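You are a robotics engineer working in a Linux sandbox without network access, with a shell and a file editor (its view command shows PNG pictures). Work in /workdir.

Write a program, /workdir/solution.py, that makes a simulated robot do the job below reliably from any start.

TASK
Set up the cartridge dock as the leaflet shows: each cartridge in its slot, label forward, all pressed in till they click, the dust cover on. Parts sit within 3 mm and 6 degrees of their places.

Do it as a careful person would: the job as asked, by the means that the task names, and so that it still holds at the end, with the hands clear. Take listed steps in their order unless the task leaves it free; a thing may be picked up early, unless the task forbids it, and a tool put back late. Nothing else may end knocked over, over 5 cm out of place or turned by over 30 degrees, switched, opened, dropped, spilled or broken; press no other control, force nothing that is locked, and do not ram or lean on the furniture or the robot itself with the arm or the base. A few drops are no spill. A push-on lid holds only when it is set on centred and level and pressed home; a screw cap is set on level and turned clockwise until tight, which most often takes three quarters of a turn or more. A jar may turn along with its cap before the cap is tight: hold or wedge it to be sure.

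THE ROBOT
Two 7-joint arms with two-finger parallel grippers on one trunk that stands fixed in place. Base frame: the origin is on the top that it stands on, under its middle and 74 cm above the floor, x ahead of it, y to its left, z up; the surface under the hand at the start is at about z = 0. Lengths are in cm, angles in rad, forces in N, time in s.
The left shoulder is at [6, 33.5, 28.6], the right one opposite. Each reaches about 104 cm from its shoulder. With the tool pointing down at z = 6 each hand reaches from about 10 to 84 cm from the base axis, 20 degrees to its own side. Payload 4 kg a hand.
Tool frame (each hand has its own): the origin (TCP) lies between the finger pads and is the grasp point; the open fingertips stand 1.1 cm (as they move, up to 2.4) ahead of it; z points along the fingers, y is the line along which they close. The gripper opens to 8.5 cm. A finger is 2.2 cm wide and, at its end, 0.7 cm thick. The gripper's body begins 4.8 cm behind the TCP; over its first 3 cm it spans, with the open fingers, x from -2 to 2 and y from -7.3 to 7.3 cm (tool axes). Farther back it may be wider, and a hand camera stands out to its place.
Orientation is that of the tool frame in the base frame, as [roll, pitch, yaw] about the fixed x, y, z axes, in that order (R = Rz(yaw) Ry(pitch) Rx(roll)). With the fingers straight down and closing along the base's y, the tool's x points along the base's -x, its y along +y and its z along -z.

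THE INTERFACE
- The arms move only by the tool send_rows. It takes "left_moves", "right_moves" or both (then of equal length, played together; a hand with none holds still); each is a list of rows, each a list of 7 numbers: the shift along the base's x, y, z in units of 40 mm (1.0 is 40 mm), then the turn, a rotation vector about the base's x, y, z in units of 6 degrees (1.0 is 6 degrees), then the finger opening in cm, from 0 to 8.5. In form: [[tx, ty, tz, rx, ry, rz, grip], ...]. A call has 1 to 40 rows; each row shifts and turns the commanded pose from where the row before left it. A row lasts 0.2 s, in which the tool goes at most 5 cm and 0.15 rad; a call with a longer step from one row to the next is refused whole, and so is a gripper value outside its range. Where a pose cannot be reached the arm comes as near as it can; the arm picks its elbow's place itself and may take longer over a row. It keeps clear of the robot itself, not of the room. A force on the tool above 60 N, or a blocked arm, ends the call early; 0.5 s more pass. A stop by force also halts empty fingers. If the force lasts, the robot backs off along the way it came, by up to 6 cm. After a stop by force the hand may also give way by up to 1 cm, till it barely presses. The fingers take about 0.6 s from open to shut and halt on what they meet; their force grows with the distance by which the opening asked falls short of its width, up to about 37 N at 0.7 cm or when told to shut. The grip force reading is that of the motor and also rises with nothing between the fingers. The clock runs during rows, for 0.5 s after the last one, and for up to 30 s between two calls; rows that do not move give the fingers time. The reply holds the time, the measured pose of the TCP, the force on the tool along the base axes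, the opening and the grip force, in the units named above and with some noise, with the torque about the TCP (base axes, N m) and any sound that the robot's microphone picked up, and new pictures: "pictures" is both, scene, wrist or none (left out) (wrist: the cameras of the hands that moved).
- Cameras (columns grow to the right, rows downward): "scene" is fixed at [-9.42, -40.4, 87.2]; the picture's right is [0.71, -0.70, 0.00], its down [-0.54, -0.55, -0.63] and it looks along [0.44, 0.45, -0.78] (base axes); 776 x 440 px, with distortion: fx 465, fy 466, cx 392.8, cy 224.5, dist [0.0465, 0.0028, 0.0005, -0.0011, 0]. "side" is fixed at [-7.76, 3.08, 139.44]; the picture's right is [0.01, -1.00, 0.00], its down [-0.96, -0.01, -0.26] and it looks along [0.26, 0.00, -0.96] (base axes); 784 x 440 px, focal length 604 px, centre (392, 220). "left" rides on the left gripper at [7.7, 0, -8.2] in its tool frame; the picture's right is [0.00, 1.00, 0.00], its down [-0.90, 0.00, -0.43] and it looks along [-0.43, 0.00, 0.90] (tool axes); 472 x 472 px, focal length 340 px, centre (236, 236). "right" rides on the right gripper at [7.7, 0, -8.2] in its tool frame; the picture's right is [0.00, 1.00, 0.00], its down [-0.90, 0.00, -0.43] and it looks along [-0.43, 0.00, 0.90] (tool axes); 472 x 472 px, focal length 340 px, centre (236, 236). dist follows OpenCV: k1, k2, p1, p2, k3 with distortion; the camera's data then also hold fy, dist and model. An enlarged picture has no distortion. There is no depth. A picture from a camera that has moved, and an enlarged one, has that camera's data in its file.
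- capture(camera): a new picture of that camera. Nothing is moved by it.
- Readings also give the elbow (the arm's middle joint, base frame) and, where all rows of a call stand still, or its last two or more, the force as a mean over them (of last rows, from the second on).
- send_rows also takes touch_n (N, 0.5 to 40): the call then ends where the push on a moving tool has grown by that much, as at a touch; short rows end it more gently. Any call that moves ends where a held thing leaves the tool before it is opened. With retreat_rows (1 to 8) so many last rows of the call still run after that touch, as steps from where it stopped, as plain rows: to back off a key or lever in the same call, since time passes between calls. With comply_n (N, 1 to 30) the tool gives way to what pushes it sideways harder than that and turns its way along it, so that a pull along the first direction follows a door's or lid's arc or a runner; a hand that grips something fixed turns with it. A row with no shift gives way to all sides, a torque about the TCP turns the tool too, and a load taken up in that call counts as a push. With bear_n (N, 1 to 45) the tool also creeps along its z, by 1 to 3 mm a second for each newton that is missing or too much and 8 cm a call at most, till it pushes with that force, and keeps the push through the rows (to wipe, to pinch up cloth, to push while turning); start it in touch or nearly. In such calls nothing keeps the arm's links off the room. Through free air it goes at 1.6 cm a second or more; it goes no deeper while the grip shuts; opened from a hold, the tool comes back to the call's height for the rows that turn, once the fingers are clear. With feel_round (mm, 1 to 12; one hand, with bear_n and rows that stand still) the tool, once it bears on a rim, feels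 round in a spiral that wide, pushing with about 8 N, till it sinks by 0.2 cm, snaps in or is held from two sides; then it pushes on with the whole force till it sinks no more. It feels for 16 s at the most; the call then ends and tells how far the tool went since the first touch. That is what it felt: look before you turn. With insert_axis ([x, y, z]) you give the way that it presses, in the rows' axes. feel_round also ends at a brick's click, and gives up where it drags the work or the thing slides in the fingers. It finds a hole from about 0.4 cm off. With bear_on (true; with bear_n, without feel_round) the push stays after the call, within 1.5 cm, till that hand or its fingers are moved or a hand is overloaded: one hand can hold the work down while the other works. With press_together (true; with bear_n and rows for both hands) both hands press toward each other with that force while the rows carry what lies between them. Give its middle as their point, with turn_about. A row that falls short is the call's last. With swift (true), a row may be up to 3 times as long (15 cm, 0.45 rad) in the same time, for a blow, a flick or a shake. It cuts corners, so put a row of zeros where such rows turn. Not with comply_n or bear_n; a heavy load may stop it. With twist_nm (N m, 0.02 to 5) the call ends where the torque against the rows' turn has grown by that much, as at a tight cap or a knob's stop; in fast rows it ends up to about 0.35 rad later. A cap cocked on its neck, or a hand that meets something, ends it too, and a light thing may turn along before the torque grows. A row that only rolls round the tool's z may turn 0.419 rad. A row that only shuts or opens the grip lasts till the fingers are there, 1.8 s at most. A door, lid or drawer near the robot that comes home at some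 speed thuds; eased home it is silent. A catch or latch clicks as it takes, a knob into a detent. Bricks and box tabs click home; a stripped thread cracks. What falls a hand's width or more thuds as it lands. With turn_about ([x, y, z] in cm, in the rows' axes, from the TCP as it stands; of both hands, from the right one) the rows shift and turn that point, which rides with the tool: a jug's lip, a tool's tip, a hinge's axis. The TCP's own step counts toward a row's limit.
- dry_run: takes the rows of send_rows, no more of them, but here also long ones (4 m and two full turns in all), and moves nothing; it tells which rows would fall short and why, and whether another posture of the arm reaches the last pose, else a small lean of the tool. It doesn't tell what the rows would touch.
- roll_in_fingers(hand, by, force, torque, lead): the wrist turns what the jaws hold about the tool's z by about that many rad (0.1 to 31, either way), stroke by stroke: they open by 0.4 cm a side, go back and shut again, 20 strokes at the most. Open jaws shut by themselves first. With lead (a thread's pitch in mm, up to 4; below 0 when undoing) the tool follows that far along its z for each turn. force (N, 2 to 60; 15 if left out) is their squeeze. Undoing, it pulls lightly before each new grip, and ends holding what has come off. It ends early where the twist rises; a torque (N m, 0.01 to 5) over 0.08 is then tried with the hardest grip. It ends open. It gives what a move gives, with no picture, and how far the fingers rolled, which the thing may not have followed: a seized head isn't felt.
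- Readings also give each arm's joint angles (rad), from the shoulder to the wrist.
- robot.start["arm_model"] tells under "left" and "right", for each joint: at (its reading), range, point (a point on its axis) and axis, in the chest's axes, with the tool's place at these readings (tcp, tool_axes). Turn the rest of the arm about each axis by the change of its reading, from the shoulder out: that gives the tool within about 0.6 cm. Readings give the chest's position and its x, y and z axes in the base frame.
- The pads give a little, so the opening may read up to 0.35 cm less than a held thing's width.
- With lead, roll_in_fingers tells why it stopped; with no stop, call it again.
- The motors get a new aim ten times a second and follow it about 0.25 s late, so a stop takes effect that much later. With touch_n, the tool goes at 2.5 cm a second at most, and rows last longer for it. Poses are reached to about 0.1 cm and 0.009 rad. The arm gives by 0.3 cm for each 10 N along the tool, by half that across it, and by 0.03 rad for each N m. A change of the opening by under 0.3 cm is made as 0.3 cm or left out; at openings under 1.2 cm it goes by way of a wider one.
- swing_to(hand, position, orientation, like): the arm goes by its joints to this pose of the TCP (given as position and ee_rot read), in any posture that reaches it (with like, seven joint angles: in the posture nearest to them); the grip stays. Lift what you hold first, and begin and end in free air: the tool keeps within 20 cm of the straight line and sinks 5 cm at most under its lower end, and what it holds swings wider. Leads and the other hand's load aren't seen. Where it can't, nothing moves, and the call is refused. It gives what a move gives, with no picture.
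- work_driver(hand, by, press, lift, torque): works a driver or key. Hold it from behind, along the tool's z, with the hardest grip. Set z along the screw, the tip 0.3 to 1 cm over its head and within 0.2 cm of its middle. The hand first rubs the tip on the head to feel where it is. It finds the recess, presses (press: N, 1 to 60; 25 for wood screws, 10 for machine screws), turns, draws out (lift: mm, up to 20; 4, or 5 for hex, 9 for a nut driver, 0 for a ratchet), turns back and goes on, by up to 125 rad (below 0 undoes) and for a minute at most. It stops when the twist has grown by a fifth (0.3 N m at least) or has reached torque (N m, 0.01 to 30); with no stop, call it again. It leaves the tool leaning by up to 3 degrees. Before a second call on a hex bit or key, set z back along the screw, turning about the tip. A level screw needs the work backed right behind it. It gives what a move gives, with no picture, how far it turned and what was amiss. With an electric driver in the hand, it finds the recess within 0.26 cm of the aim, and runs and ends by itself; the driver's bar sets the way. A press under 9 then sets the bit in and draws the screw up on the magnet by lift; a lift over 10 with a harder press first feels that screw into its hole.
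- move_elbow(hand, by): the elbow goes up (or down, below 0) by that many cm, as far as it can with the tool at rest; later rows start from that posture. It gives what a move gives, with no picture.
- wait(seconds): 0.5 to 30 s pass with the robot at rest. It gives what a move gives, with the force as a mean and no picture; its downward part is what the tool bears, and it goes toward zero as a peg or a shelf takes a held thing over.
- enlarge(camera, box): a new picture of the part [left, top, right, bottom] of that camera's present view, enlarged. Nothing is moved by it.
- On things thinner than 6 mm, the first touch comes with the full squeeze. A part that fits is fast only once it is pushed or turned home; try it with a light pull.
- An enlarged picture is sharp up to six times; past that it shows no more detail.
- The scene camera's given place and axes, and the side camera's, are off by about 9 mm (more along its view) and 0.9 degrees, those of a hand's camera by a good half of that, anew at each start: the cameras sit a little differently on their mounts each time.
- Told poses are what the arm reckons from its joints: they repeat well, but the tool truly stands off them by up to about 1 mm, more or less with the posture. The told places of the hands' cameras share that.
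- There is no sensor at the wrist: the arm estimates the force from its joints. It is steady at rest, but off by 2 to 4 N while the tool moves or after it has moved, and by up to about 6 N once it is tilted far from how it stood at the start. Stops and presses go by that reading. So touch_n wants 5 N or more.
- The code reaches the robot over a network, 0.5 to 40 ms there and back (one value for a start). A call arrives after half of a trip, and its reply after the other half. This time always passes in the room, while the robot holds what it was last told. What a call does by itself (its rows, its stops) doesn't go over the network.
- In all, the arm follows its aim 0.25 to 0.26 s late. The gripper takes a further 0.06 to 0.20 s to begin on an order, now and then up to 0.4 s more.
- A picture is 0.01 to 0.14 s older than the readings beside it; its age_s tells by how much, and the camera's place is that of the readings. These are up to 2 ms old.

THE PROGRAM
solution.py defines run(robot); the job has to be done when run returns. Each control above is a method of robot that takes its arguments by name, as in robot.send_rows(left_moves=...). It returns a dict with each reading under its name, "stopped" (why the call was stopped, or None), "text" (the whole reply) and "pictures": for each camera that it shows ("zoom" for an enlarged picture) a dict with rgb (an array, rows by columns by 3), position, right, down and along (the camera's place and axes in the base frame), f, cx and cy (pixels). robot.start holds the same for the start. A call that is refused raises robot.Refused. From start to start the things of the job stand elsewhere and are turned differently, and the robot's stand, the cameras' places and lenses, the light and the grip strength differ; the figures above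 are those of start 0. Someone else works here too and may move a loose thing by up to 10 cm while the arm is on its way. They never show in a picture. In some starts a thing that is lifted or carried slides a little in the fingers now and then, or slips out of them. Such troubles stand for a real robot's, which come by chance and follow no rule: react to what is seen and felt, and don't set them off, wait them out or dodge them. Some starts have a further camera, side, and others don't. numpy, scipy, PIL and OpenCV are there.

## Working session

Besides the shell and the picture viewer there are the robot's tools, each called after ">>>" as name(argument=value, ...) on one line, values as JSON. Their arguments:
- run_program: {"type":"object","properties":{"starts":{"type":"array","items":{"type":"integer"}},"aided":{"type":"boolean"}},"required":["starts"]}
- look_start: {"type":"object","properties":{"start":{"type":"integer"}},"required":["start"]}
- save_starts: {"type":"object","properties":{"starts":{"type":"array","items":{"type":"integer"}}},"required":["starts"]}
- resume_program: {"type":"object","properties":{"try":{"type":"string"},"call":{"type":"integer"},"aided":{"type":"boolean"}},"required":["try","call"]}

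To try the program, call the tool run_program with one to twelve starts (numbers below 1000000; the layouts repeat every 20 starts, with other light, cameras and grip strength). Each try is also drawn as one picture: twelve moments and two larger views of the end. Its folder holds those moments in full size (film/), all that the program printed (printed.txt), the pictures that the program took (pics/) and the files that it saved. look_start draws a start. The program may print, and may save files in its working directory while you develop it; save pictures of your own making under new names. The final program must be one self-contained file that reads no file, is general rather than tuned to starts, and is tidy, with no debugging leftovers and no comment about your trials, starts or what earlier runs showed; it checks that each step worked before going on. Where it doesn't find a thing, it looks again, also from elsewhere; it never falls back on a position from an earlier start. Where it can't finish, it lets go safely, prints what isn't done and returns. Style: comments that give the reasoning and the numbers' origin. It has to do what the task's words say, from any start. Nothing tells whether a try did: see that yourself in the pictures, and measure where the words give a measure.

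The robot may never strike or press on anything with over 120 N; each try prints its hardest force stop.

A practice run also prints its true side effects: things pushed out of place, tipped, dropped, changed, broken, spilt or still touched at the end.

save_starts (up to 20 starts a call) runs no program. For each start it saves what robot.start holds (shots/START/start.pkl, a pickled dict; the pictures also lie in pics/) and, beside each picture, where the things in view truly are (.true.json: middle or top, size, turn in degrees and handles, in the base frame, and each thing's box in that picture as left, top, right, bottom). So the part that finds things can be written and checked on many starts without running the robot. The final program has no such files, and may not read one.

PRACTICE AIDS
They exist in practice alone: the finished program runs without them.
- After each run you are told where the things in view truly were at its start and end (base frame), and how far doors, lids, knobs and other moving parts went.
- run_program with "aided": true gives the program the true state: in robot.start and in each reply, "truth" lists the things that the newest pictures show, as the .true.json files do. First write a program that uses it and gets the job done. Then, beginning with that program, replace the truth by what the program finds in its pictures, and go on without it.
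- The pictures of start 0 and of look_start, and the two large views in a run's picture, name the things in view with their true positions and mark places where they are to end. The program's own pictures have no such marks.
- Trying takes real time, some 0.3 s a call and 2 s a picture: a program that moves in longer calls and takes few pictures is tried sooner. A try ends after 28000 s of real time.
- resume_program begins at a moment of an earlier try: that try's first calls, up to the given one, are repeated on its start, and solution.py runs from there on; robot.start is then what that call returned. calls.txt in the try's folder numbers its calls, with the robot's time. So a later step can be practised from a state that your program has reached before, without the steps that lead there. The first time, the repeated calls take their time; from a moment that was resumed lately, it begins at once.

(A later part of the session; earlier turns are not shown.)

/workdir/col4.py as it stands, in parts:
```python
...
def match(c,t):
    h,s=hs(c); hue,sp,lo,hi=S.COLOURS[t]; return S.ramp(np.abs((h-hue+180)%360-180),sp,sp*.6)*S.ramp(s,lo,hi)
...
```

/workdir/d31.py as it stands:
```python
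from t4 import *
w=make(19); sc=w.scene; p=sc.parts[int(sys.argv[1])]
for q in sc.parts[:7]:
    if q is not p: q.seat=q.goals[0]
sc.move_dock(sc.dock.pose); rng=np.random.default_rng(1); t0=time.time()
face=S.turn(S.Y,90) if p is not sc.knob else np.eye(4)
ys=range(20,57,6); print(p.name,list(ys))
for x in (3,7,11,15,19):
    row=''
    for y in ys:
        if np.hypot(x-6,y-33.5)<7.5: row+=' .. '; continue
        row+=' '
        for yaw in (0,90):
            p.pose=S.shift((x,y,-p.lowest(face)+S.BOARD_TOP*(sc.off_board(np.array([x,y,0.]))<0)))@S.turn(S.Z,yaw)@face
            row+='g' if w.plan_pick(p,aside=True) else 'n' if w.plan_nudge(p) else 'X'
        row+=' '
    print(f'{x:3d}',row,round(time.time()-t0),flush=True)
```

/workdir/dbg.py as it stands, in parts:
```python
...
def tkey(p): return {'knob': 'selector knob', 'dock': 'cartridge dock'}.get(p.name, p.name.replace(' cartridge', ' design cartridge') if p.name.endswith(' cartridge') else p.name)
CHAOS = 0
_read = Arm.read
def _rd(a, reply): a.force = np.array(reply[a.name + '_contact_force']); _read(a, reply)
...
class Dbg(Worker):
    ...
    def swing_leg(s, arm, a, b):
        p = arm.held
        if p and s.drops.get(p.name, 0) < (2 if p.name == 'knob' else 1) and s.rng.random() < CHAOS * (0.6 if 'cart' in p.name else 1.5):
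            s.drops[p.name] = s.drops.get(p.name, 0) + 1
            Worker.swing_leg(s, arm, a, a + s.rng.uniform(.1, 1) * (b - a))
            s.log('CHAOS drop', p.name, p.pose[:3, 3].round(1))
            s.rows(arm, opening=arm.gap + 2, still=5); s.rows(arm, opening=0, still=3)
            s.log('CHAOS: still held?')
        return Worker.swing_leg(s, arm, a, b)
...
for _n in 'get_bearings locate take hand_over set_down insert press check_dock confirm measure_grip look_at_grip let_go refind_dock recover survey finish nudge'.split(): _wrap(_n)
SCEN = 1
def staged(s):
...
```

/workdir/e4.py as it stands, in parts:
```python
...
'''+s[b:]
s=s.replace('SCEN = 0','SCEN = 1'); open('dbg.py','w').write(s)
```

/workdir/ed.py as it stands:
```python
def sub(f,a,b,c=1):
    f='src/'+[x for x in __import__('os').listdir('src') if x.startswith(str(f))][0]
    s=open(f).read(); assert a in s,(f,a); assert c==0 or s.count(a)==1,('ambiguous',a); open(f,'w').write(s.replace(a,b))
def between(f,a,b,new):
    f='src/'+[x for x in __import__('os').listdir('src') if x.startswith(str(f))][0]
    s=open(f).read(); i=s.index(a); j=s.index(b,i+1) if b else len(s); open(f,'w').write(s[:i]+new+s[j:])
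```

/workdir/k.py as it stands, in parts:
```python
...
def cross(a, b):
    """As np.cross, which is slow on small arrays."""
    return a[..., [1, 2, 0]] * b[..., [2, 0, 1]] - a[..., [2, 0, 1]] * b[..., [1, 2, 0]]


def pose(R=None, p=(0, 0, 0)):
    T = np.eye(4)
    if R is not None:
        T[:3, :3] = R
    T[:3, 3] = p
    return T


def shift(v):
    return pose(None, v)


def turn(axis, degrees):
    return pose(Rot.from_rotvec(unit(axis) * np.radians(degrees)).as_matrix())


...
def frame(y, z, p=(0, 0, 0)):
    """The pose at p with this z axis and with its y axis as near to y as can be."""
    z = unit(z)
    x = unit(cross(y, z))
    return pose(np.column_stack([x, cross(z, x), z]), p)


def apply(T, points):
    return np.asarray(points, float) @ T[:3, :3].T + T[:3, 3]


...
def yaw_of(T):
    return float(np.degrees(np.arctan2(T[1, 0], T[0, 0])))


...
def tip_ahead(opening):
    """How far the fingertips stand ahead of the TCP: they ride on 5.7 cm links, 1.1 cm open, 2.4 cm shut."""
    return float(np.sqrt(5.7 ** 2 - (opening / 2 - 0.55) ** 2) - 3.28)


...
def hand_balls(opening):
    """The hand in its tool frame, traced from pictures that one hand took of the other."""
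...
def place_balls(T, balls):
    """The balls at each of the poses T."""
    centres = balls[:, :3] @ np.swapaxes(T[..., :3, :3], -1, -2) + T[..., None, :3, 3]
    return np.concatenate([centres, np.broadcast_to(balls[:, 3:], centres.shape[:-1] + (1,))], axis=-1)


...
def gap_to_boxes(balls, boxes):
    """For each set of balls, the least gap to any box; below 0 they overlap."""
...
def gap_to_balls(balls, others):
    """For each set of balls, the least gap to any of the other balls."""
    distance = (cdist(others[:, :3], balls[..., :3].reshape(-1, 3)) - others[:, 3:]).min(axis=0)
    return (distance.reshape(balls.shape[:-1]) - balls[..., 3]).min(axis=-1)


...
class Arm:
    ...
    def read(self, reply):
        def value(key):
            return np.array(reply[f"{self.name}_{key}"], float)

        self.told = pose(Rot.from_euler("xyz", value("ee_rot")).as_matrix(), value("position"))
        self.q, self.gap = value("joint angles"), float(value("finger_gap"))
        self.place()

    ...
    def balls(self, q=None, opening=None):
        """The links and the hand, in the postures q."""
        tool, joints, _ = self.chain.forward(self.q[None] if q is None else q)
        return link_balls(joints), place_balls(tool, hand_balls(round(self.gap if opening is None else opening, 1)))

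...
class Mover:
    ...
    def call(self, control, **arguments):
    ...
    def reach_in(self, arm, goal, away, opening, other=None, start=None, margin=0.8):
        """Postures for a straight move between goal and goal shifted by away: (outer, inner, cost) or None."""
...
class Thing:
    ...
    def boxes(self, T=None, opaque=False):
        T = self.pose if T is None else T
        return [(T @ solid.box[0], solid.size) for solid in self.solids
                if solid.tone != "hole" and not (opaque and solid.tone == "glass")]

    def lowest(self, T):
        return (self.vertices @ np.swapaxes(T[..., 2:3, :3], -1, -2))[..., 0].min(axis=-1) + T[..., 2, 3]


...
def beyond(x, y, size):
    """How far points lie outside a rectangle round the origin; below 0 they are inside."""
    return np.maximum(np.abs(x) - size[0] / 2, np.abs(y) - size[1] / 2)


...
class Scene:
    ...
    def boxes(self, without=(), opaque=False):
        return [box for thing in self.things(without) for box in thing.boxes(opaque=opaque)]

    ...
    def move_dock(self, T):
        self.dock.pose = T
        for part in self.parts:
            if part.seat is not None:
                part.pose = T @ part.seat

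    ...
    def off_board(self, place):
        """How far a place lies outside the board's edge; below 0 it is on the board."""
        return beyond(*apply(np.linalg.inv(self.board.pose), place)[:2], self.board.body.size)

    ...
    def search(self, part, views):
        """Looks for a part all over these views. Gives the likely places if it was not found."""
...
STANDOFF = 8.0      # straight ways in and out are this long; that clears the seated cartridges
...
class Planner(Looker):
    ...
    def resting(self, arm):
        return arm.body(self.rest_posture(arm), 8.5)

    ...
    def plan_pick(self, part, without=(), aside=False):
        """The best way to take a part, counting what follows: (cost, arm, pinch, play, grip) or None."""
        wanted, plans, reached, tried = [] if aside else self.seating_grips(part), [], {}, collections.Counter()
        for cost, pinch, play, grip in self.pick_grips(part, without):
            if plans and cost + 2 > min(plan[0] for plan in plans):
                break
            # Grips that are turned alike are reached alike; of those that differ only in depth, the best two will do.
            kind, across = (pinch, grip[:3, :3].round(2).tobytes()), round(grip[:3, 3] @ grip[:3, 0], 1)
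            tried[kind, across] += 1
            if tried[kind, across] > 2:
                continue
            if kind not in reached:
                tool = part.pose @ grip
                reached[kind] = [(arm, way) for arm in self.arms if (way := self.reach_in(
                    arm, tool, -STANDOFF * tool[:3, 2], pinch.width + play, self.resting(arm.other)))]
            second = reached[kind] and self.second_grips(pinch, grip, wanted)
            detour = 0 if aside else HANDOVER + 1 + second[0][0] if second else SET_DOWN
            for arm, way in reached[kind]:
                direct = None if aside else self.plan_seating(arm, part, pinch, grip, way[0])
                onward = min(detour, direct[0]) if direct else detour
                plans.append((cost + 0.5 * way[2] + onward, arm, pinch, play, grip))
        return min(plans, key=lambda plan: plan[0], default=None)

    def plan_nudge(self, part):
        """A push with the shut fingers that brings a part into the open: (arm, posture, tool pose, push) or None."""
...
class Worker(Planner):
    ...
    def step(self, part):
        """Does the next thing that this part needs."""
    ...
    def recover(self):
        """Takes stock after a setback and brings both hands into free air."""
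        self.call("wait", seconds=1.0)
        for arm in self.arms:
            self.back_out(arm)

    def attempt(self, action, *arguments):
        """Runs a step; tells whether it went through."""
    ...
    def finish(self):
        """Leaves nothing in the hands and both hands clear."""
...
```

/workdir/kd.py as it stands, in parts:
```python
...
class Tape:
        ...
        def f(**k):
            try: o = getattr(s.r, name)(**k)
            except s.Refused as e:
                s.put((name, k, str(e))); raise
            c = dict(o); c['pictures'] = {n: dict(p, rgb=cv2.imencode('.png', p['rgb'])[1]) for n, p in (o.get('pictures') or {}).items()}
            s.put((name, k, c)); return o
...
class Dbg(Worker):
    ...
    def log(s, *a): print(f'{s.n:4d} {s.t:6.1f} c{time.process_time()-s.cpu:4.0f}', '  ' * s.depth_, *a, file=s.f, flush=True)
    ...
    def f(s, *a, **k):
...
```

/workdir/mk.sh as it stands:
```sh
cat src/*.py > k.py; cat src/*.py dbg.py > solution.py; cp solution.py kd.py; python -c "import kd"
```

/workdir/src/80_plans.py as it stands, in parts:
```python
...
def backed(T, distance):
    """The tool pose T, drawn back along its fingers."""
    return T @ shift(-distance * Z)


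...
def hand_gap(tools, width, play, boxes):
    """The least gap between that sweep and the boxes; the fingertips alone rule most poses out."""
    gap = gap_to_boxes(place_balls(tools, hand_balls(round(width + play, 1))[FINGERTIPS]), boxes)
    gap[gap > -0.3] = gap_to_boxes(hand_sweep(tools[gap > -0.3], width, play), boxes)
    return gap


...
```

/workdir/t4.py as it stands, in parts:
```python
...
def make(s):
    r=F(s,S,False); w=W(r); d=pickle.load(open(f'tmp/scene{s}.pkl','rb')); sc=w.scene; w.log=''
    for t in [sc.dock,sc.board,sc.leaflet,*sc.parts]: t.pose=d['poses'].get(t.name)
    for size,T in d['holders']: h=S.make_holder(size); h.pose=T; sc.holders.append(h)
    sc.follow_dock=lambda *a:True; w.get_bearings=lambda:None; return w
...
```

```bash
cd /workdir && export OMP_NUM_THREADS=1 OPENBLAS_NUM_THREADS=1 && cat > e7.py <<'EOF'
from ed import *
between(80,'''            tools = np.array([backed(frame(across''','''            tools = tools[hand_gap(tools, 0, 0, around + part''','''            tools = np.array([backed(frame(across, along, start), tip_ahead(0))
                              for along in alongs for across in (way, -way, cross(way, Z), cross(Z, way))])
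            tools[:, 2, 3] -= gap_to_boxes(place_balls(tools, hand_balls(0)), [(shift(-50 * Z), (999, 999, 100))])
            tools = np.vstack([shift(z * Z) @ tools for z in np.arange(bottom + 0.3, top - 0.3, 0.45)[:4]])
''')
EOF
PYTHONPATH=. python e7.py && sed -i 's/            tools\[:, 2, 3\] -= gap_to_boxes(place_balls(tools, hand_balls(0)), .*/            tools[:, 2, 3] -= (place_balls(tools, hand_balls(0)) @ (0, 0, 1, -1)).min(axis=1)       # on to the table/' src/80_plans.py && sh mk.sh && timeout 560 python d31.py 6; sed -n '/def plan_nudge/,/return None/p' src/80_plans.py
```

```text
link stick [20, 26, 32, 38, 44, 50, 56]
  3  gg  nn  ..  ..  nn  gn  gg  6
  7  gg  nn  ..  ..  nn  gn  gn  16
 11  gg  nn  ..  ..  nn  gn  gg  20
 15  gg  gg  Xn  nn  nn  gn  gg  24
 19  gg  gg  gg  nn  gn  gg  gg  26
    def plan_nudge(self, part):
        """A push with the shut fingers that brings a part into the open: (arm, posture, tool pose, push) or None."""
        centre, points = apply(part.pose, part.middle), apply(part.pose, part.vertices)
        bottom, top = points[:, 2].min(), points[:, 2].max()
        around = [TABLE, *self.scene.near(centre, 22, (part,))]
        walls = ROOM + [box for box in around if top_of(box) > centre[2] - 0.5 and top_of(box) > bottom + 0.3]
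        feet = np.vstack([arm.foot for arm in self.arms])
        alongs = [-Z] + [lean * way - Z for lean in (0.35, 0.7, 1.1) for way in COMPASS]
        options = []
        for way, length in itertools.product(np.pad(circle(12), ((0, 0), (0, 1))), (3, 6)):
            path = as_balls(np.vstack([points + step * way for step in range(1, length + 1)]))
            if min(gap_to_boxes(path, walls), gap_to_balls(path, feet) + 0.5) < 0:
                continue
            end = as_balls(centre + length * way)
            # Room counts up to 6 cm; beyond that, the middle of the table is best.
            room = min(gap_to_boxes(end, walls), gap_to_balls(end, feet) - 3, 6)
            room -= 0.1 * np.linalg.norm(end[0, :2] - (30, 0))
            # The fingertips come down 1.5 cm behind the part, and push it low so that it doesn't tip.
            start = centre + (((points - centre) @ way).min() - 1.5) * way
            tools = np.array([backed(frame(across, along, start), tip_ahead(0))
                              for along in alongs for across in (way, -way, cross(way, Z), cross(Z, way))])
            tools[:, 2, 3] -= (place_balls(tools, hand_balls(0)) @ (0, 0, 1, -1)).min(axis=1)       # on to the table
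            tools = np.vstack([shift(z * Z) @ tools for z in np.arange(bottom + 0.3, top - 0.3, 0.45)[:4]])
            tools = tools[hand_gap(tools, 0, 0, around + part.boxes()) > 0.1]
            for step in range(1, length + 2):
                tools = tools[hand_gap(shift(step * way) @ tools, 0, 0, around) > 0.1]
            cost = tilt_of(tools) / 30 + tools[:, 2, 3] - 2 * room
            cost += self.random.uniform(0, 1 + part.setbacks / 2, len(tools))
            options += [(c, tool, (length + 1) * way) for c, tool in zip(cost, tools)]
        for (_, tool, push), arm in itertools.product(sorted(options, key=lambda option: option[0]), self.arms):
            way = self.reach_in(arm, tool, -STANDOFF * tool[:3, 2], 0, self.resting(arm.other))
            across = way and self.reach_in(arm, tool, push, 0, self.resting(arm.other), way[1])
            if across and np.abs(across[1] - way[1]).max() < 0.3:
                return arm, way[0], tool, push
        return None
```

```bash
cd /workdir && export OMP_NUM_THREADS=1 OPENBLAS_NUM_THREADS=1 && cat > e8.py <<'EOF'
from ed import *
sub(80,'''            tools[:, 2, 3] -= (place_balls(tools, hand_balls(0)) @ (0, 0, 1, -1)).min(axis=1)       # on to the table
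            tools = np.vstack([shift(z * Z) @ tools for z in np.arange(bottom + 0.3, top - 0.3, 0.45)[:4]])
''','''            balls = place_balls(tools, hand_balls(0))
            tools[:, 2, 3] -= (balls[..., 2] - balls[..., 3]).min(axis=1)
            tools = np.vstack([shift(z * Z) @ tools for z in np.arange(bottom + 0.3, top - 0.3, 0.45)[:4]])
''')
EOF
PYTHONPATH=. python e8.py; sh mk.sh; cat > d32.py <<'EOF'
from t4 import *
import io,contextlib
rng=np.random.default_rng(int(sys.argv[1])); t0=time.time(); res=[]
while time.time()-t0<500:
    w=make(int(rng.choice([19,4,1,7]))); sc=w.scene; p=sc.parts[6]
    for q in sc.parts[:6]: q.seat=q.goals[0]
    sc.move_dock(sc.dock.pose); face=S.turn(S.Y,90) if rng.random()<.8 else S.turn(S.X,90)
    for _ in range(999):
        x,y=rng.uniform(6,52),rng.uniform(-50,50); off=sc.off_board(np.array([x,y,0.]))
        if rng.random()<.5: x,y=rng.uniform(28,44),sc.dock.pose[1,3]+rng.uniform(-16,10)
        off=sc.off_board(np.array([x,y,0.])); l=S.apply(np.linalg.inv(sc.dock.pose),[x,y,0]); ondock=S.beyond(l[0],l[1],(12,24))<-1
        T=S.shift((x,y,-p.lowest(face)+(S.DECK if ondock else S.BOARD_TOP*(off<0))))@S.turn(S.Z,rng.uniform(0,360))@face
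        b=S.place_balls(S.shift(0.03*S.Z)@T,p.balls*[1,1,1,0])
        if S.gap_to_boxes(b,sc.boxes((p,))+S.ROOM)>0 and S.gap_to_balls(b,np.vstack([a.foot for a in w.arms]))>0: break
    p.pose=T; o=io.StringIO(); t1=time.time()
    with contextlib.redirect_stdout(o):
        while p.seat is None and p.setbacks<=S.TRIES:
            if not w.attempt(w.step,p): p.setbacks+=1; p.trust-=1
    res.append(p.seat is not None)
    if p.setbacks>4 or p.seat is None: print('ok' if p.seat is not None else 'FAIL',np.round([x,y]),'dock' if ondock else '',l[:2].round(1),round(S.yaw_of(T@S.turn(S.Y,-90))),p.setbacks,w.log.count('NUDGE'),'end',p.pose[:3,3].round(1),round(time.time()-t1),o.getvalue().splitlines()[-1][9:40],flush=True)
print(sum(res),len(res))
EOF
(timeout 575 python d32.py 1 > tmp/a.txt & timeout 575 python d32.py 2 > tmp/b.txt; wait); cat tmp/a.txt tmp/b.txt
```

```text
FAIL [ 8. 27.]  [-28.3  24.1] -9 13 0 end [ 7.6 27.   0.9] 402 there was no room for the finge
50 51
ok [31. -3.] dock [-4.6 -1.4] -83 6 0 end [ 39.  -11.4   5.9] 2 there was no room for the finge
FAIL [ 8. 48.]  [-27.6  39.7] 31 13 3 end [26.4 47.7  0.5] 18 the left hand cannot reach the 
ok [41.  8.] dock [ 4.8 -0. ] 102 6 0 end [39.  -1.4  5.9] 3 there was no room for the finge
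FAIL [ 14. -38.]  [-22.4 -35.9] -113 13 13 end [ 13.6 -34.9   0.5] 45 there was no room for the finge
ok [ 26. -45.]  [ -9.7 -48.2] 9 11 0 end [39.  -6.4  5.9] 12 the right hand cannot reach the
ok [ 7. 44.]  [-29.1  35.7] -3 9 7 end [39.  -1.4  5.9] 9 there is no place to set the du
FAIL [ 10. -47.]  [-25.7 -55. ] 44 13 3 end [ 23.6 -35.8   0.5] 13 the left hand cannot reach the 
ok [  9. -44.]  [-27.  -51.7] -73 5 5 end [39.  -1.4  5.9] 13 there was no room for the finge
134 137
```

```bash
cd /workdir && export OMP_NUM_THREADS=1 OPENBLAS_NUM_THREADS=1 && cat > d33.py <<'EOF'
from t4 import *
import traceback
w=make(19); sc=w.scene; p=sc.parts[6]
for q in sc.parts[:6]: q.seat=q.goals[0]
sc.move_dock(sc.dock.pose); face=S.turn(S.Y,90)
for x,y,yaw in ((10,-47,44),(8,48,31),(26,-45,9),(14,-38,-113)):
  w.finish(); p.seat=None; p.setbacks=0; w.log=''; p.pose=S.shift((x,y,-p.lowest(face)))@S.turn(S.Z,yaw)@face
  while p.seat is None and p.setbacks<=6:
    try: w.step(p)
    except S.Setback as e:
        tb=[f.name for f in traceback.extract_tb(e.__traceback__)]
        w.log+=f' !{str(e)[:22]}@{tb[-3:]} {p.pose[:3,3].round(0)}'
        if 'reach' in str(e) and p.setbacks<5: w.log+=f' L{w.left.q.round(1)} R{w.right.q.round(1)}'
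        w.recover(); p.setbacks+=1; p.trust-=1
  print((x,y),w.log[:1500])
EOF
timeout 500 python d33.py
```

```text
(10, -47) 
   lin NUDGE !there was no room for @['step', 'fetch', 'fetch'] [ 15. -44.   0.]
   lin NUDGE !there was no room for @['step', 'fetch', 'fetch'] [ 20. -41.   0.]
   lin NUDGE !there was no room for @['step', 'fetch', 'fetch'] [ 23. -36.   0.]
   lin l:w1.8 t0 a0.3 !the left hand cannot r@['pick', 'take', 'take'] [ 23. -36.   0.] L[-0.4 -0.3  0.   1.5  0.   1.6  2.3] R[-0.4 -0.3 -0.   1.5 -0.   1.6 -0.7]
   lin l:w1.8 t0 a0.3 !the left hand cannot r@['pick', 'take', 'take'] [ 23. -36.   0.] L[-0.4 -0.3  0.   1.5  0.   1.6  2.3] R[-0.4 -0.3 -0.   1.5 -0.   1.6 -0.7]
   lin l:w1.8 t0 a0.3 !the left hand cannot r@['pick', 'take', 'take'] [ 23. -36.   0.]
   lin l:w1.8 t0 a0.3 !the left hand cannot r@['pick', 'take', 'take'] [ 23. -36.   0.]
(8, 48) 
   lin NUDGE !there was no room for @['step', 'fetch', 'fetch'] [14. 48.  0.]
   lin NUDGE !there was no room for @['step', 'fetch', 'fetch'] [20. 48.  0.]
   lin NUDGE !there was no room for @['step', 'fetch', 'fetch'] [26. 48.  0.]
   lin l:w1.8 t0 a0.3 !the left hand cannot r@['pick', 'take', 'take'] [26. 48.  0.] L[-1.   0.4  0.   2.2 -0.2  0.8 -0.3] R[-0.4 -0.3 -0.   1.5 -0.   1.6 -0.7]
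   lin l:w1.8 t0 a0.3 !the left hand cannot r@['pick', 'take', 'take'] [26. 48.  0.] L[-1.   0.4  0.   2.2 -0.2  0.8 -0.3] R[-0.4 -0.3 -0.   1.5 -0.   1.6 -0.7]
   lin l:w1.8 t0 a0.3 !the left hand cannot r@['pick', 'take', 'take'] [26. 48.  0.]
   lin l:w1.8 t0 a0.3 !the left hand cannot r@['pick', 'take', 'take'] [26. 48.  0.]
(26, -45) 
   lin l:w4.6 t15 a0.3 r:w1.8 t59 a0.3 ins t30
(14, -38) 
   lin NUDGE !there was no room for @['step', 'fetch', 'fetch'] [ 19. -41.   0.]
   lin NUDGE !there was no room for @['step', 'fetch', 'fetch'] [ 22. -36.   0.]
   lin l:w1.8 t0 a0.3 r:w0.9 t45 a0.4 ins t0
```

```bash
cd /workdir && export OMP_NUM_THREADS=1 OPENBLAS_NUM_THREADS=1 && cat > e9.py <<'EOF'
from ed import *
sub(80,'''        wanted, plans, reached, tried = [] if aside''','''        def way_in(arm, pinch, play, grip):
            tool = part.pose @ grip
            return self.reach_in(arm, tool, -STANDOFF * tool[:3, 2], pinch.width + play, self.resting(arm.other))

        wanted, plans, reached, tried = [] if aside''')
sub(80,'''                tool = part.pose @ grip
                reached[kind] = [(arm, way) for arm in self.arms if (way := self.reach_in(
                    arm, tool, -STANDOFF * tool[:3, 2], pinch.width + play, self.resting(arm.other)))]
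''','''                reached[kind] = [(arm, way) for arm in self.arms if (way := way_in(arm, pinch, play, grip))]
''')
sub(80,'''                plans.append((cost + 0.5 * way[2] + onward, arm, pinch, play, grip))
        return min(plans, key=lambda plan: plan[0], default=None)
''','''                plans.append((cost + 0.5 * way[2] + onward, arm, pinch, play, grip))
        # At the very edge of an arm's reach, a centimetre between two such grips does matter.
        return next((plan for plan in sorted(plans, key=lambda plan: plan[0]) if way_in(*plan[1:])), None)
''')
sub(80,'''        for (_, tool, push), arm in itertools.product(sorted(options, key=lambda option: option[0]), self.arms):
''','''        for (_, tool, push), arm in itertools.product(sorted(options, key=lambda option: option[0])[:3000], self.arms):
''')
EOF
PYTHONPATH=. python e9.py; sh mk.sh; sed -i 's/^while time.time()-t0<500/while time.time()-t0<420/' d32.py; (timeout 575 python d32.py 2 > tmp/a.txt & timeout 575 python d32.py 3 > tmp/b.txt; wait); cat tmp/a.txt tmp/b.txt
```

```text
ok [31. -3.] dock [-4.6 -1.4] -83 6 0 end [ 39.  -11.4   5.9] 3 there was no room for the finge
ok [41.  8.] dock [ 4.8 -0. ] 102 6 0 end [39.  -1.4  5.9] 3 there was no room for the finge
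FAIL [ 14. -38.]  [-22.4 -35.9] -113 13 13 end [ 13.6 -34.9   0.5] 42 there was no room for the finge
ok [ 7. 44.]  [-29.1  35.7] -3 7 7 end [39.  -1.4  5.9] 8 there was no room for the finge
117 118
FAIL [49. 15.]  [13.3 16.9] 82 13 13 end [49.3 -6.1  0.9] 6 there was no room for the finge
ok [36.  2.] dock [-0.1 -6.1] 57 7 0 end [39.  -1.4  5.9] 3 there was no room for the finge
ok [36.  3.] dock [-0.4 -5.3] 29 6 0 end [39.  -1.4  5.9] 5 there was no room for the finge
140 141
```

```bash
cd /workdir && awk '$1>=731 || /Setback/' runs/027_start147/log.txt | tail -32 | cut -c1-170; grep -h -B3 -A3 shifted runs/027_*/log.txt | head -20
```

```text
 741 1179.0 c 100     gap 0.92 force [-0.6 -0.1  1. ]
 743 1181.8 c 101  hand_over right
 751 1198.2 c 101    take left link stick w1.8 play1.2 tilt64 area0.33
 763 1214.3 c 101       gap 1.8 force [ 1.7  1.9 -1.1]
 766 1220.8 c 101  insert left
 774 1230.5 c 101    press left
 775 1233.5 c 101      !! touch [1.0, -2.0, 2.0] 1.8 proud 0.07
 776 1236.0 c 101      !! touch [0.0, -1.0, 2.0] 1.8 proud 0.03
 776 1236.0 c 101      SETBACK in press the link stick did not go home true [39.0, -1.4, 6.6] t180 err [-0.01, 0.05, -1.37] t-179.8 y0.3
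 776 1236.0 c 101    SETBACK in insert the link stick did not go home true [39.0, -1.4, 6.6] t180 err [-0.01, 0.05, -1.37] t-179.8 y0.3
Setback: the link stick did not go home.
 776 1236.0 c 101  recover
 778 1239.3 c 101  set_down left
 786 1252.2 c 101    let_go off dock [27.42 29.87]
 786 1252.2 c 101  locate link stick
 796 1264.0 c 102  locate -> true [38.1, 25.9, 3.2] t180 err [-0.07, -0.02, -0.05] t-0.8 y0.9
 796 1264.0 c 105  take left link stick w1.8 play1.2 tilt15 area0.34
 800 1273.1 c 105    confirm -> true [38.1, 25.9, 3.2] t180 err [-0.07, 0.0, -0.0] t-0.0 y0.3
 803 1276.5 c 106    confirm -> true [38.1, 25.9, 3.2] t180 err [-0.08, 0.01, -0.0] t-0.0 y0.2
 806 1280.3 c 106     gap 1.8 force [ 0.1 -0.9  1.2]
 808 1283.1 c 106  hand_over left
 813 1292.2 c 106    take right link stick w1.8 play1.2 tilt90 area0.27
 824 1307.6 c 107       gap 1.8 force [ 0.6 -0.5 -1.2]
 828 1315.8 c 107  insert right
 838 1331.3 c 107    press right
 839 1333.0 c 107      !! touch [2.0, -1.0, 2.0] 1.8 proud 1.25
 840 1338.4 c 107      !! sank heard: snap [2.0, -2.0, 1.0] 1.8 proud -0.17
 840 1338.4 c 107      FEEL ['the right tool went since the first touch: [-0.37, 0.02, -1.42]']
 842 1341.2 c 107      let_go off dock [0.38 0.89]
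 842 1341.2 c 107  dock err [0.01, 0.06] yaw -0.3/-91.0
 842 1341.2 c 107  finish
 844 1348.1 c 107  dock at [35.7, 8.1, 4.3] [-1.0, 0.8, 1.1, 0.3, 0.8, -0.2, -0.1] [0.7, 0.3, -0.8, -0.6, -0.8, -0.2, -0.1]
```

```bash
cd /workdir && python - <<'EOF'
s=open('dbg.py').read()
s=s.replace("""            s.log('CHAOS drop', p.name""","""            if s.rng.random() < 0.3 and p.name != 'dust cover':
                s.log('CHAOS shift', p.name); arm.pinch = copy.copy(arm.pinch); arm.pinch.width += 0.45; arm.grip = arm.grip @ shift((0, 0, s.rng.uniform(0, 2.5))); s.call('wait', seconds=0.5)
            s.log('CHAOS drop', p.name""").replace('SCEN = 1','SCEN = 0').replace('CHAOS = 0\n','CHAOS = 0.2\n')
open('dbg.py','w').write(s)
EOF
sh mk.sh; grep -nE '^.{121,}' k.py; export OMP_NUM_THREADS=1 OPENBLAS_NUM_THREADS=1; timeout 300 python t4.py 3 | cut -c1-200
```

```text
Setback: there was no room for the fingers round the purple cartridge.
3 515 cpu 20  |pur NUDGE |pur r:w5.6 t2 a0.7 l:w4.2 t45 a0.8 ins t0 |yel l:w4.2 t1 a0.5 r:w1.6 t52 a1.0 ins t0 |gre l:w4.2 t13 a0.4 r:w1.6 t58 a1.0 ins t0 |red l:w4.2 t17 a0.6 r:w1.6 t64 a1.0 ins t0 |
```

>>> run_program(starts=[201,223,245,266,289,312,335,359], aided=true)

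```text
start 201: the program ran to its end; ended at 1911 s after 1166 calls; force stops 0; side effects: none; picture: runs/028_start201/film.png
truly, at the start (base frame, cm): dust cover middle [44.0, 34.6, 4.3], turned -80.0 degrees; purple design cartridge middle [18.0, -6.5, 1.7], turned -177.0 degrees; yellow design cartridge middle [28.2, -23.4, 1.7], turned 93.0 degrees; green design cartridge middle [27.2, 25.0, 3.7], turned -167.0 degrees; red design cartridge middle [13.8, 15.5, 1.1], turned 93.0 degrees; blue design cartridge middle [24.1, -0.2, 1.7], turned -58.0 degrees; orange design cartridge middle [13.7, -21.1, 1.2], turned 121.0 degrees; link stick middle [22.0, 3.0, 3.2], turned -90.0 degrees; selector knob middle [17.9, -33.9, 0.9], turned -131.0 degrees; dock leaflet middle [60.2, 1.0, 13.3], turned -90.0 degrees; cartridge dock middle [36.0, 3.0, 3.2], turned -90.0 degrees; blue project board middle [32.5, 3.0, 1.0], turned -90.0 degrees
truly, at the end (base frame, cm): dust cover middle [36.0, 5.4, 7.7], turned -90.0 degrees; purple design cartridge middle [38.3, 10.8, 5.7], turned -90.0 degrees; yellow design cartridge middle [38.3, 5.4, 5.7], turned -90.0 degrees; green design cartridge middle [38.3, 0.0, 5.7], turned -90.0 degrees; red design cartridge middle [33.7, 10.8, 5.7], turned -90.0 degrees; blue design cartridge middle [33.7, 5.4, 5.7], turned -90.0 degrees; orange design cartridge middle [33.7, 0.0, 5.7], turned -90.0 degrees; link stick middle [39.0, -6.4, 5.2], turned -90.0 degrees; selector knob middle [33.2, -6.4, 5.3], turned -175.0 degrees
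undone [] setbacks [2, 3, 1, 0, 1, 0, 1, 2, 1] time 1911 cpu 164

start 223: the program ran to its end; ended at 1719 s after 1060 calls; force stops 0; side effects: none; picture: runs/028_start223/film.png
truly, at the start (base frame, cm): dust cover middle [47.2, 38.7, 4.0], turned 158.0 degrees; purple design cartridge middle [14.0, 19.3, 1.2], turned -45.0 degrees; yellow design cartridge middle [30.8, -20.8, 1.7], turned -142.0 degrees; green design cartridge middle [30.8, 34.5, 1.7], turned -51.0 degrees; red design cartridge middle [15.1, 0.4, 1.4], turned -100.0 degrees; blue design cartridge middle [26.9, 23.9, 1.7], turned -111.0 degrees; orange design cartridge middle [17.1, 11.7, 1.7], turned -13.0 degrees; link stick middle [22.0, 8.0, 3.2], turned -90.0 degrees; selector knob middle [20.6, -29.9, 0.9], turned 102.0 degrees; dock leaflet middle [59.9, 7.9, 13.3], turned -89.0 degrees; cartridge dock middle [36.0, 8.0, 3.2], turned -90.0 degrees; blue project board middle [32.5, 8.0, 1.0], turned -90.0 degrees
truly, at the end (base frame, cm): dust cover middle [35.9, 10.6, 7.7], turned 89.0 degrees; purple design cartridge middle [38.2, 15.9, 5.7], turned -91.0 degrees; yellow design cartridge middle [38.2, 10.5, 5.7], turned -91.0 degrees; green design cartridge middle [38.1, 5.1, 5.7], turned -91.0 degrees; red design cartridge middle [33.6, 16.0, 5.7], turned -91.0 degrees; blue design cartridge middle [33.6, 10.6, 5.7], turned -91.0 degrees; orange design cartridge middle [33.5, 5.2, 5.7], turned -91.0 degrees; link stick middle [38.7, -1.3, 5.2], turned -91.0 degrees; selector knob middle [32.9, -1.2, 5.3], turned 133.0 degrees
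undone [] setbacks [1, 1, 1, 0, 3, 1, 0, 2, 1] time 1719 cpu 162

start 245: the program ran to its end; ended at 1142 s after 663 calls; force stops 0; side effects: none; picture: runs/028_start245/film.png
truly, at the start (base frame, cm): dust cover middle [41.0, 30.5, 4.3], turned -90.0 degrees; purple design cartridge middle [26.2, 16.7, 1.7], turned 166.0 degrees; yellow design cartridge middle [27.5, -2.1, 1.7], turned 0.0 degrees; green design cartridge middle [31.4, 37.3, 1.7], turned 129.0 degrees; red design cartridge middle [18.4, 20.8, 1.7], turned -81.0 degrees; blue design cartridge middle [23.7, 30.0, 1.7], turned -91.0 degrees; orange design cartridge middle [12.8, 7.8, 0.8], turned 86.0 degrees; link stick middle [22.0, 8.0, 3.2], turned -90.0 degrees; selector knob middle [11.7, -21.2, 0.9], turned 52.0 degrees; cartridge dock middle [36.0, 8.0, 3.2], turned -90.0 degrees; dock leaflet middle [60.1, 6.9, 13.3], turned -91.0 degrees; blue project board middle [32.5, 8.0, 1.0], turned -90.0 degrees
truly, at the end (base frame, cm): dust cover middle [41.0, 30.5, 4.3], turned -90.0 degrees; purple design cartridge middle [38.3, 15.8, 5.7], turned -90.0 degrees; yellow design cartridge middle [38.3, 10.4, 5.7], turned -90.0 degrees; green design cartridge middle [38.3, 5.0, 5.7], turned -90.0 degrees; red design cartridge middle [33.7, 15.8, 5.7], turned -90.0 degrees; blue design cartridge middle [25.3, 6.2, 2.1], turned -104.0 degrees; orange design cartridge middle [12.8, 7.8, 0.8], turned 86.0 degrees; link stick middle [21.7, 8.0, 3.2], turned -90.0 degrees; selector knob middle [11.7, -21.2, 0.9], turned 52.0 degrees
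Setback: there is no place to set the blue cartridge down.
Setback: there is no place to set the blue cartridge down.
undone ['blue cartridge', 'orange cartridge', 'link stick', 'knob', 'dust cover'] setbacks [0, 1, 1, 2, 13, 0, 0, 0, 0] time 1142 cpu 82

start 266: the program ran to its end; ended at 2829 s after 1776 calls; force stops 0; side effects: none; picture: runs/028_start266/film.png
truly, at the start (base frame, cm): dust cover middle [34.3, 39.2, 4.3], turned -9.0 degrees; purple design cartridge middle [15.9, 18.4, 1.6], turned -122.0 degrees; yellow design cartridge middle [38.9, -14.0, 1.7], turned -75.0 degrees; green design cartridge middle [26.9, 24.3, 1.7], turned 39.0 degrees; red design cartridge middle [25.3, 18.7, 3.7], turned -95.0 degrees; blue design cartridge middle [27.0, 8.4, 1.7], turned 83.0 degrees; orange design cartridge middle [25.2, -24.5, 1.7], turned 161.0 degrees; link stick middle [22.0, 8.0, 3.2], turned -90.0 degrees; selector knob middle [10.7, -19.2, 0.9], turned 16.0 degrees; dock leaflet middle [59.5, 8.0, 13.3], turned -90.0 degrees; cartridge dock middle [36.0, 8.0, 3.2], turned -90.0 degrees; blue project board middle [32.5, 8.0, 1.0], turned -90.0 degrees
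truly, at the end (base frame, cm): dust cover middle [41.6, 33.8, 4.3], turned -51.0 degrees; purple design cartridge middle [38.3, 15.8, 5.7], turned -90.0 degrees; yellow design cartridge middle [38.3, 10.4, 5.7], turned -90.0 degrees; green design cartridge middle [38.3, 5.0, 5.7], turned -90.0 degrees; red design cartridge middle [33.7, 15.8, 5.7], turned -90.0 degrees; blue design cartridge middle [33.7, 10.4, 5.7], turned -90.0 degrees; orange design cartridge middle [33.7, 5.0, 5.7], turned -89.0 degrees; link stick middle [39.0, -1.4, 5.2], turned -90.0 degrees; selector knob middle [33.2, -1.4, 5.3], turned -22.0 degrees
undone ['dust cover'] setbacks [2, 1, 0, 0, 1, 1, 0, 2, 13] time 2829 cpu 336

start 289: the program ran to its end; ended at 408 s after 239 calls; force stops 0; side effects: none; picture: runs/028_start289/film.png
truly, at the start (base frame, cm): dust cover middle [30.6, 37.8, 4.3], turned -166.0 degrees; purple design cartridge middle [14.9, 7.1, 1.3], turned 134.0 degrees; yellow design cartridge middle [29.8, -18.3, 1.7], turned 162.0 degrees; green design cartridge middle [49.3, 36.2, 1.5], turned -126.0 degrees; red design cartridge middle [18.3, -4.9, 1.7], turned 0.0 degrees; blue design cartridge middle [16.3, 19.1, 1.7], turned -114.0 degrees; orange design cartridge middle [12.1, -16.6, 0.8], turned 125.0 degrees; link stick middle [22.0, 8.0, 3.2], turned -90.0 degrees; selector knob middle [18.3, -25.7, 1.5], turned 2.0 degrees; dock leaflet middle [59.5, 8.0, 13.3], turned -90.0 degrees; cartridge dock middle [36.0, 8.0, 3.2], turned -90.0 degrees; blue project board middle [32.5, 8.0, 1.0], turned -90.0 degrees
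truly, at the end (base frame, cm): dust cover middle [30.6, 37.8, 4.3], turned -166.0 degrees; purple design cartridge middle [38.3, 15.8, 5.7], turned -90.0 degrees; yellow design cartridge middle [34.4, -16.2, 1.7], turned 99.0 degrees; green design cartridge middle [49.4, 36.2, 1.5], turned -126.0 degrees; red design cartridge middle [18.3, -4.9, 1.7], turned 0.0 degrees; blue design cartridge middle [16.2, 19.1, 1.7], turned -114.0 degrees; orange design cartridge middle [12.1, -16.6, 0.8], turned 125.0 degrees; link stick middle [22.0, 8.0, 3.2], turned -90.0 degrees; selector knob middle [18.3, -25.8, 1.5], turned 2.0 degrees
Setback: there is no place to set the yellow cartridge down.
Setback: there is no place to set the yellow cartridge down.
undone ['yellow cartridge', 'green cartridge', 'red cartridge', 'blue cartridge', 'orange cartridge', 'link stick', 'knob', 'dust cover'] setbacks [1, 13, 0, 0, 0, 0, 0, 0, 0] time 408 cpu 38

start 312: the program ran to its end; ended at 2107 s after 1258 calls; force stops 0; side effects: none; picture: runs/028_start312/film.png
truly, at the start (base frame, cm): dust cover middle [39.4, 31.9, 4.3], turned -88.0 degrees; purple design cartridge middle [23.0, 26.1, 1.7], turned 58.0 degrees; yellow design cartridge middle [30.9, -23.8, 1.7], turned -58.0 degrees; green design cartridge middle [30.0, 18.6, 1.7], turned 90.0 degrees; red design cartridge middle [26.7, -6.4, 1.7], turned -84.0 degrees; blue design cartridge middle [12.7, 23.9, 0.8], turned -87.0 degrees; orange design cartridge middle [15.4, -8.4, 1.4], turned 164.0 degrees; link stick middle [22.0, 3.0, 3.2], turned -90.0 degrees; selector knob middle [19.8, -24.6, 1.8], turned -132.0 degrees; dock leaflet middle [59.5, 3.0, 13.3], turned -90.0 degrees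; cartridge dock middle [36.0, 3.0, 3.2], turned -90.0 degrees; blue project board middle [32.5, 3.0, 1.0], turned -90.0 degrees
truly, at the end (base frame, cm): dust cover middle [36.0, 5.3, 7.7], turned -90.0 degrees; purple design cartridge middle [38.3, 10.8, 5.7], turned -90.0 degrees; yellow design cartridge middle [38.3, 5.4, 5.7], turned -90.0 degrees; green design cartridge middle [38.3, 0.0, 5.7], turned -89.0 degrees; red design cartridge middle [33.7, 10.8, 5.7], turned -90.0 degrees; blue design cartridge middle [33.7, 5.4, 5.7], turned -90.0 degrees; orange design cartridge middle [33.7, 0.0, 5.7], turned -90.0 degrees; link stick middle [39.1, -6.4, 5.2], turned -87.0 degrees; selector knob middle [33.2, -6.4, 5.3], turned -72.0 degrees
undone [] setbacks [2, 2, 1, 1, 2, 1, 1, 5, 0] time 2107 cpu 230

start 335: the program ran to its end; ended at 1275 s after 786 calls; force stops 0; side effects: none; picture: runs/028_start335/film.png
truly, at the start (base frame, cm): dust cover middle [41.0, 25.5, 4.3], turned -90.0 degrees; purple design cartridge middle [17.5, -11.8, 1.7], turned 153.0 degrees; yellow design cartridge middle [31.0, -13.7, 3.7], turned 169.0 degrees; green design cartridge middle [31.2, 27.5, 1.7], turned -122.0 degrees; red design cartridge middle [16.8, 15.1, 1.7], turned 179.0 degrees; blue design cartridge middle [19.9, 25.7, 1.7], turned -46.0 degrees; orange design cartridge middle [25.4, -31.0, 1.4], turned -162.0 degrees; link stick middle [22.0, 3.0, 3.2], turned -90.0 degrees; selector knob middle [23.0, -24.5, 1.8], turned -90.0 degrees; dock leaflet middle [59.5, 3.0, 13.3], turned -90.0 degrees; cartridge dock middle [36.0, 3.0, 3.2], turned -90.0 degrees; blue project board middle [32.5, 3.0, 1.0], turned -90.0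 degrees
truly, at the end (base frame, cm): dust cover middle [35.9, 5.3, 7.7], turned -90.0 degrees; purple design cartridge middle [38.3, 10.8, 5.7], turned -90.0 degrees; yellow design cartridge middle [38.3, 5.4, 5.7], turned -90.0 degrees; green design cartridge middle [38.3, 0.1, 5.7], turned -90.0 degrees; red design cartridge middle [33.7, 10.8, 5.7], turned -90.0 degrees; blue design cartridge middle [33.7, 5.4, 5.7], turned -90.0 degrees; orange design cartridge middle [33.7, 0.1, 5.7], turned -90.0 degrees; link stick middle [39.0, -6.4, 5.2], turned -90.0 degrees; selector knob middle [33.2, -6.4, 5.3], turned -81.0 degrees
undone [] setbacks [0, 0, 1, 1, 0, 0, 2, 0, 2] time 1275 cpu 82

start 359: the program ran to its end; ended at 1721 s after 1021 calls; force stops 0; side effects: none; picture: runs/028_start359/film.png
truly, at the start (base frame, cm): dust cover middle [46.3, 39.2, 4.1], turned -93.0 degrees; purple design cartridge middle [17.5, -16.0, 1.7], turned -119.0 degrees; yellow design cartridge middle [33.1, -20.8, 1.7], turned -124.0 degrees; green design cartridge middle [30.8, 34.8, 1.7], turned -6.0 degrees; red design cartridge middle [18.0, 21.5, 1.7], turned 129.0 degrees; blue design cartridge middle [14.9, 27.4, 1.3], turned -178.0 degrees; orange design cartridge middle [19.9, 14.6, 3.7], turned -58.0 degrees; link stick middle [22.0, 8.0, 3.2], turned -90.0 degrees; selector knob middle [15.6, -25.1, 1.4], turned 34.0 degrees; dock leaflet middle [59.5, 8.0, 13.3], turned -90.0 degrees; cartridge dock middle [36.0, 8.0, 3.2], turned -90.0 degrees; blue project board middle [32.5, 8.0, 1.0], turned -90.0 degrees
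truly, at the end (base frame, cm): dust cover middle [35.9, 10.3, 7.7], turned -90.0 degrees; purple design cartridge middle [38.3, 15.8, 5.7], turned -90.0 degrees; yellow design cartridge middle [38.3, 10.4, 5.7], turned -90.0 degrees; green design cartridge middle [38.3, 5.0, 5.7], turned -90.0 degrees; red design cartridge middle [33.7, 15.8, 5.7], turned -90.0 degrees; blue design cartridge middle [33.7, 10.4, 5.7], turned -90.0 degrees; orange design cartridge middle [33.7, 5.0, 5.7], turned -90.0 degrees; link stick middle [39.0, -1.4, 5.2], turned -90.0 degrees; selector knob middle [33.2, -1.4, 5.3], turned -91.0 degrees
undone [] setbacks [0, 1, 1, 1, 0, 1, 1, 4, 1] time 1721 cpu 222
```

```bash
cd /workdir && for r in 245 289; do echo == $r; grep -n -m1 "no place to set" runs/028_start$r/log.txt | cut -d: -f1 | while read n; do sed -n "$((n-12)),$((n+1))p" runs/028_start$r/log.txt | cut -c1-150; done; done; echo == 266; n=$(grep -n -m1 "locate dust" runs/028_start266/log.txt | cut -d: -f1); tail -n +$n runs/028_start266/log.txt | grep -vE "recover|^Setback|locate dust|gap " | cut -c1-165 | head -36
```

```text
== 245
 606 1052.2 c  75  locate blue cartridge
 617 1070.1 c  77  locate -> true [23.7, 30.0, 1.7] t90 err [0.02, 0.02, 0.02] t1.1 y-0.5
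 618 1078.2 c  79  take right blue cartridge w5.6 play1.2 tilt1 area0.30
 623 1086.6 c  79    confirm -> true [23.7, 30.0, 1.7] t90 err [-0.02, -0.0, 0.0] t0.0 y-0.5
 626 1090.1 c  79    confirm -> true [23.7, 30.0, 1.7] t90 err [-0.06, -0.0, 0.0] t0.0 y-0.5
 629 1094.2 c  79     gap 5.6 force [ 0.4  0.5 -0.1]
 631 1097.1 c  80  hand_over right
 635 1102.0 c  80    CHAOS shift blue cartridge
 635 1102.0 c  80    SETBACK in hand_over the blue cartridge has shifted in the right hand true [30.9, 4.9, 15.7] t59 err [1.25, -0.24, 2.07] t1.2 y-0
Setback: the blue cartridge has shifted in the right hand.
 635 1102.0 c  80  recover
 636 1106.1 c  80  set_down right
 636 1106.1 c  80    SETBACK in set_down there is no place to set the blue cartridge down true [30.9, 4.9, 15.7] t59 err [1.24, -0.24, 2.06] t1.2 y-0.
Setback: there is no place to set the blue cartridge down.
== 289
 189  325.0 c  32  locate yellow cartridge
 199  339.6 c  33  locate -> true [29.8, -18.3, 1.7] t90 err [-0.04, 0.08, 0.05] t-0.3 y-0.2
 200  344.5 c  34  take left yellow cartridge w4.2 play1.2 tilt1 area0.79
 205  351.4 c  34    confirm -> true [29.8, -18.3, 1.7] t90 err [-0.05, 0.07, 0.0] t0.0 y-0.2
 208  354.9 c  34    confirm -> true [29.8, -18.3, 1.7] t90 err [-0.03, 0.06, 0.0] t0.0 y-0.2
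 211  359.1 c  34     gap 4.22 force [ 0.3 -1.1 -0.5]
 213  362.0 c  35  hand_over left
 215  365.5 c  35    CHAOS shift yellow cartridge
 215  365.5 c  35    SETBACK in hand_over the yellow cartridge has shifted in the left hand true [34.1, -16.2, 12.3] t60 err [-1.16, -0.16, 2.13] t-0.
Setback: the yellow cartridge has shifted in the left hand.
 215  365.5 c  35  recover
 216  369.6 c  35  set_down left
 216  369.6 c  35    SETBACK in set_down there is no place to set the yellow cartridge down true [34.1, -16.2, 12.4] t60 err [-1.16, -0.16, 2.03] t-0.
Setback: there is no place to set the yellow cartridge down.
== 266
 821 1417.3 c 218  locate -> true [34.3, 39.2, 4.3] t0 err [-0.09, -0.0, 0.06] t0.3 y-0.4
 821 1417.3 c 218  take left dust cover w1.4 play1.2 tilt0 area0.65
 825 1426.1 c 219    confirm -> true [34.3, 39.2, 4.3] t0 err [-0.1, 0.02, 0.0] t0.0 y-0.4
 828 1429.5 c 219    confirm -> true [34.3, 39.2, 4.3] t0 err [-0.1, 0.02, 0.0] t0.0 y-0.4
 833 1436.4 c 219  insert left
 835 1438.6 c 219    CHAOS drop dust cover [35.  26.5 17.6]
 836 1440.5 c 219    SETBACK in insert the dust cover slipped out of the left hand none
 848 1467.0 c 220    survey
 885 1525.9 c 224    survey
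 904 1552.8 c 225      posture differs [ 0.16 -0.    0.16  0.   -0.    0.01 -0.  ]
 928 1586.3 c 228    SETBACK in locate the dust cover was not found none
 929 1590.4 c 228    survey
 957 1640.8 c 231    posture differs [-0.14  0.   -0.15 -0.01  0.01  0.   -0.01]
 984 1675.8 c 236    survey
1003 1702.2 c 236      posture differs [ 0.15 -0.01  0.15  0.   -0.    0.01  0.01]
1028 1738.6 c 240    SETBACK in locate the dust cover was not found none
1029 1740.2 c 240    survey
1080 1815.2 c 249    survey
1133 1892.3 c 254  locate -> true [45.8, 35.8, 4.3] t155 err [-0.07, 0.02, -0.12] t-0.1 y0.1
1133 1892.3 c 256  nudge dust cover
1150 1927.3 c 258    survey
1173 1963.8 c 261    survey
1192 1988.3 c 261      posture differs [ 0.15 -0.    0.15 -0.   -0.    0.01  0.  ]
1217 2024.5 c 265    SETBACK in locate the dust cover was not found none
1218 2026.1 c 265    survey
1241 2062.5 c 268    survey
1260 2087.0 c 269      posture differs [ 0.15 -0.01  0.16  0.   -0.01  0.    0.  ]
1285 2124.1 c 272    SETBACK in locate the dust cover was not found none
1286 2125.6 c 272    survey
1309 2161.7 c 276    survey
1328 2186.2 c 276      posture differs [ 0.18 -0.    0.18  0.   -0.    0.01  0.  ]
1353 2223.4 c 280    SETBACK in locate the dust cover was not found none
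1354 2224.9 c 280    survey
1377 2261.4 c 284    survey
1421 2323.1 c 289    SETBACK in locate the dust cover was not found none
1422 2324.7 c 289    survey
```

```bash
cd /workdir && python - <<'EOF'
import glob,re,collections,os
nat=collections.Counter(); runs=0; cov=[]
for d in sorted(glob.glob('runs/0*')):
    f=d+'/log.txt' if os.path.exists(d+'/log.txt') else d+'/printed.txt'
    if not os.path.exists(f): continue
    L=open(f).read().splitlines(); chaos=any('CHAOS' in l or 'STAGED' in l for l in L)
    if not chaos and any('cover' in l or 'set up' in l for l in L):
        runs+=1
        for l in L:
            if m:=re.match(r'Setback: the (.*) slipped',l): nat[m[1].split()[-1]]+=1
    for i,l in enumerate(L):
        if l.startswith('Setback: the dust cover slipped'):
            nxt=next((x for x in L[i:] if 'locate -> true' in x),''); m=re.search(r'true (\[.*?\]) t(\d+)',nxt)
            cov.append((d[5:8],'c' if any('CHAOS drop dust' in x for x in L[max(i-4,0):i]) else 'n',m and m[2]))
print(runs,nat); print(cov)
EOF
export OMP_NUM_THREADS=1; grep -c "not found" runs/028_*/log.txt
```

```text
88 Counter({'cartridge': 37, 'stick': 6, 'cover': 4, 'knob': 3})
[('014', 'n', '0'), ('015', 'n', '0'), ('017', 'n', '0'), ('019', 'c', '0'), ('019', 'c', '0'), ('019', 'c', '17'), ('019', 'c', '157'), ('019', 'c', '27'), ('020', 'n', '0'), ('021', 'n', '0'), ('024', 'n', '0'), ('024', 'n', '0'), ('028', 'c', '13'), ('028', 'c', '0'), ('028', 'c', '155'), ('028', 'c', '0'), ('028', 'c', '6')]
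runs/028_start201/log.txt:0
runs/028_start223/log.txt:0
runs/028_start245/log.txt:2
runs/028_start266/log.txt:22
runs/028_start289/log.txt:0
runs/028_start312/log.txt:0
runs/028_start335/log.txt:0
runs/028_start359/log.txt:0
```

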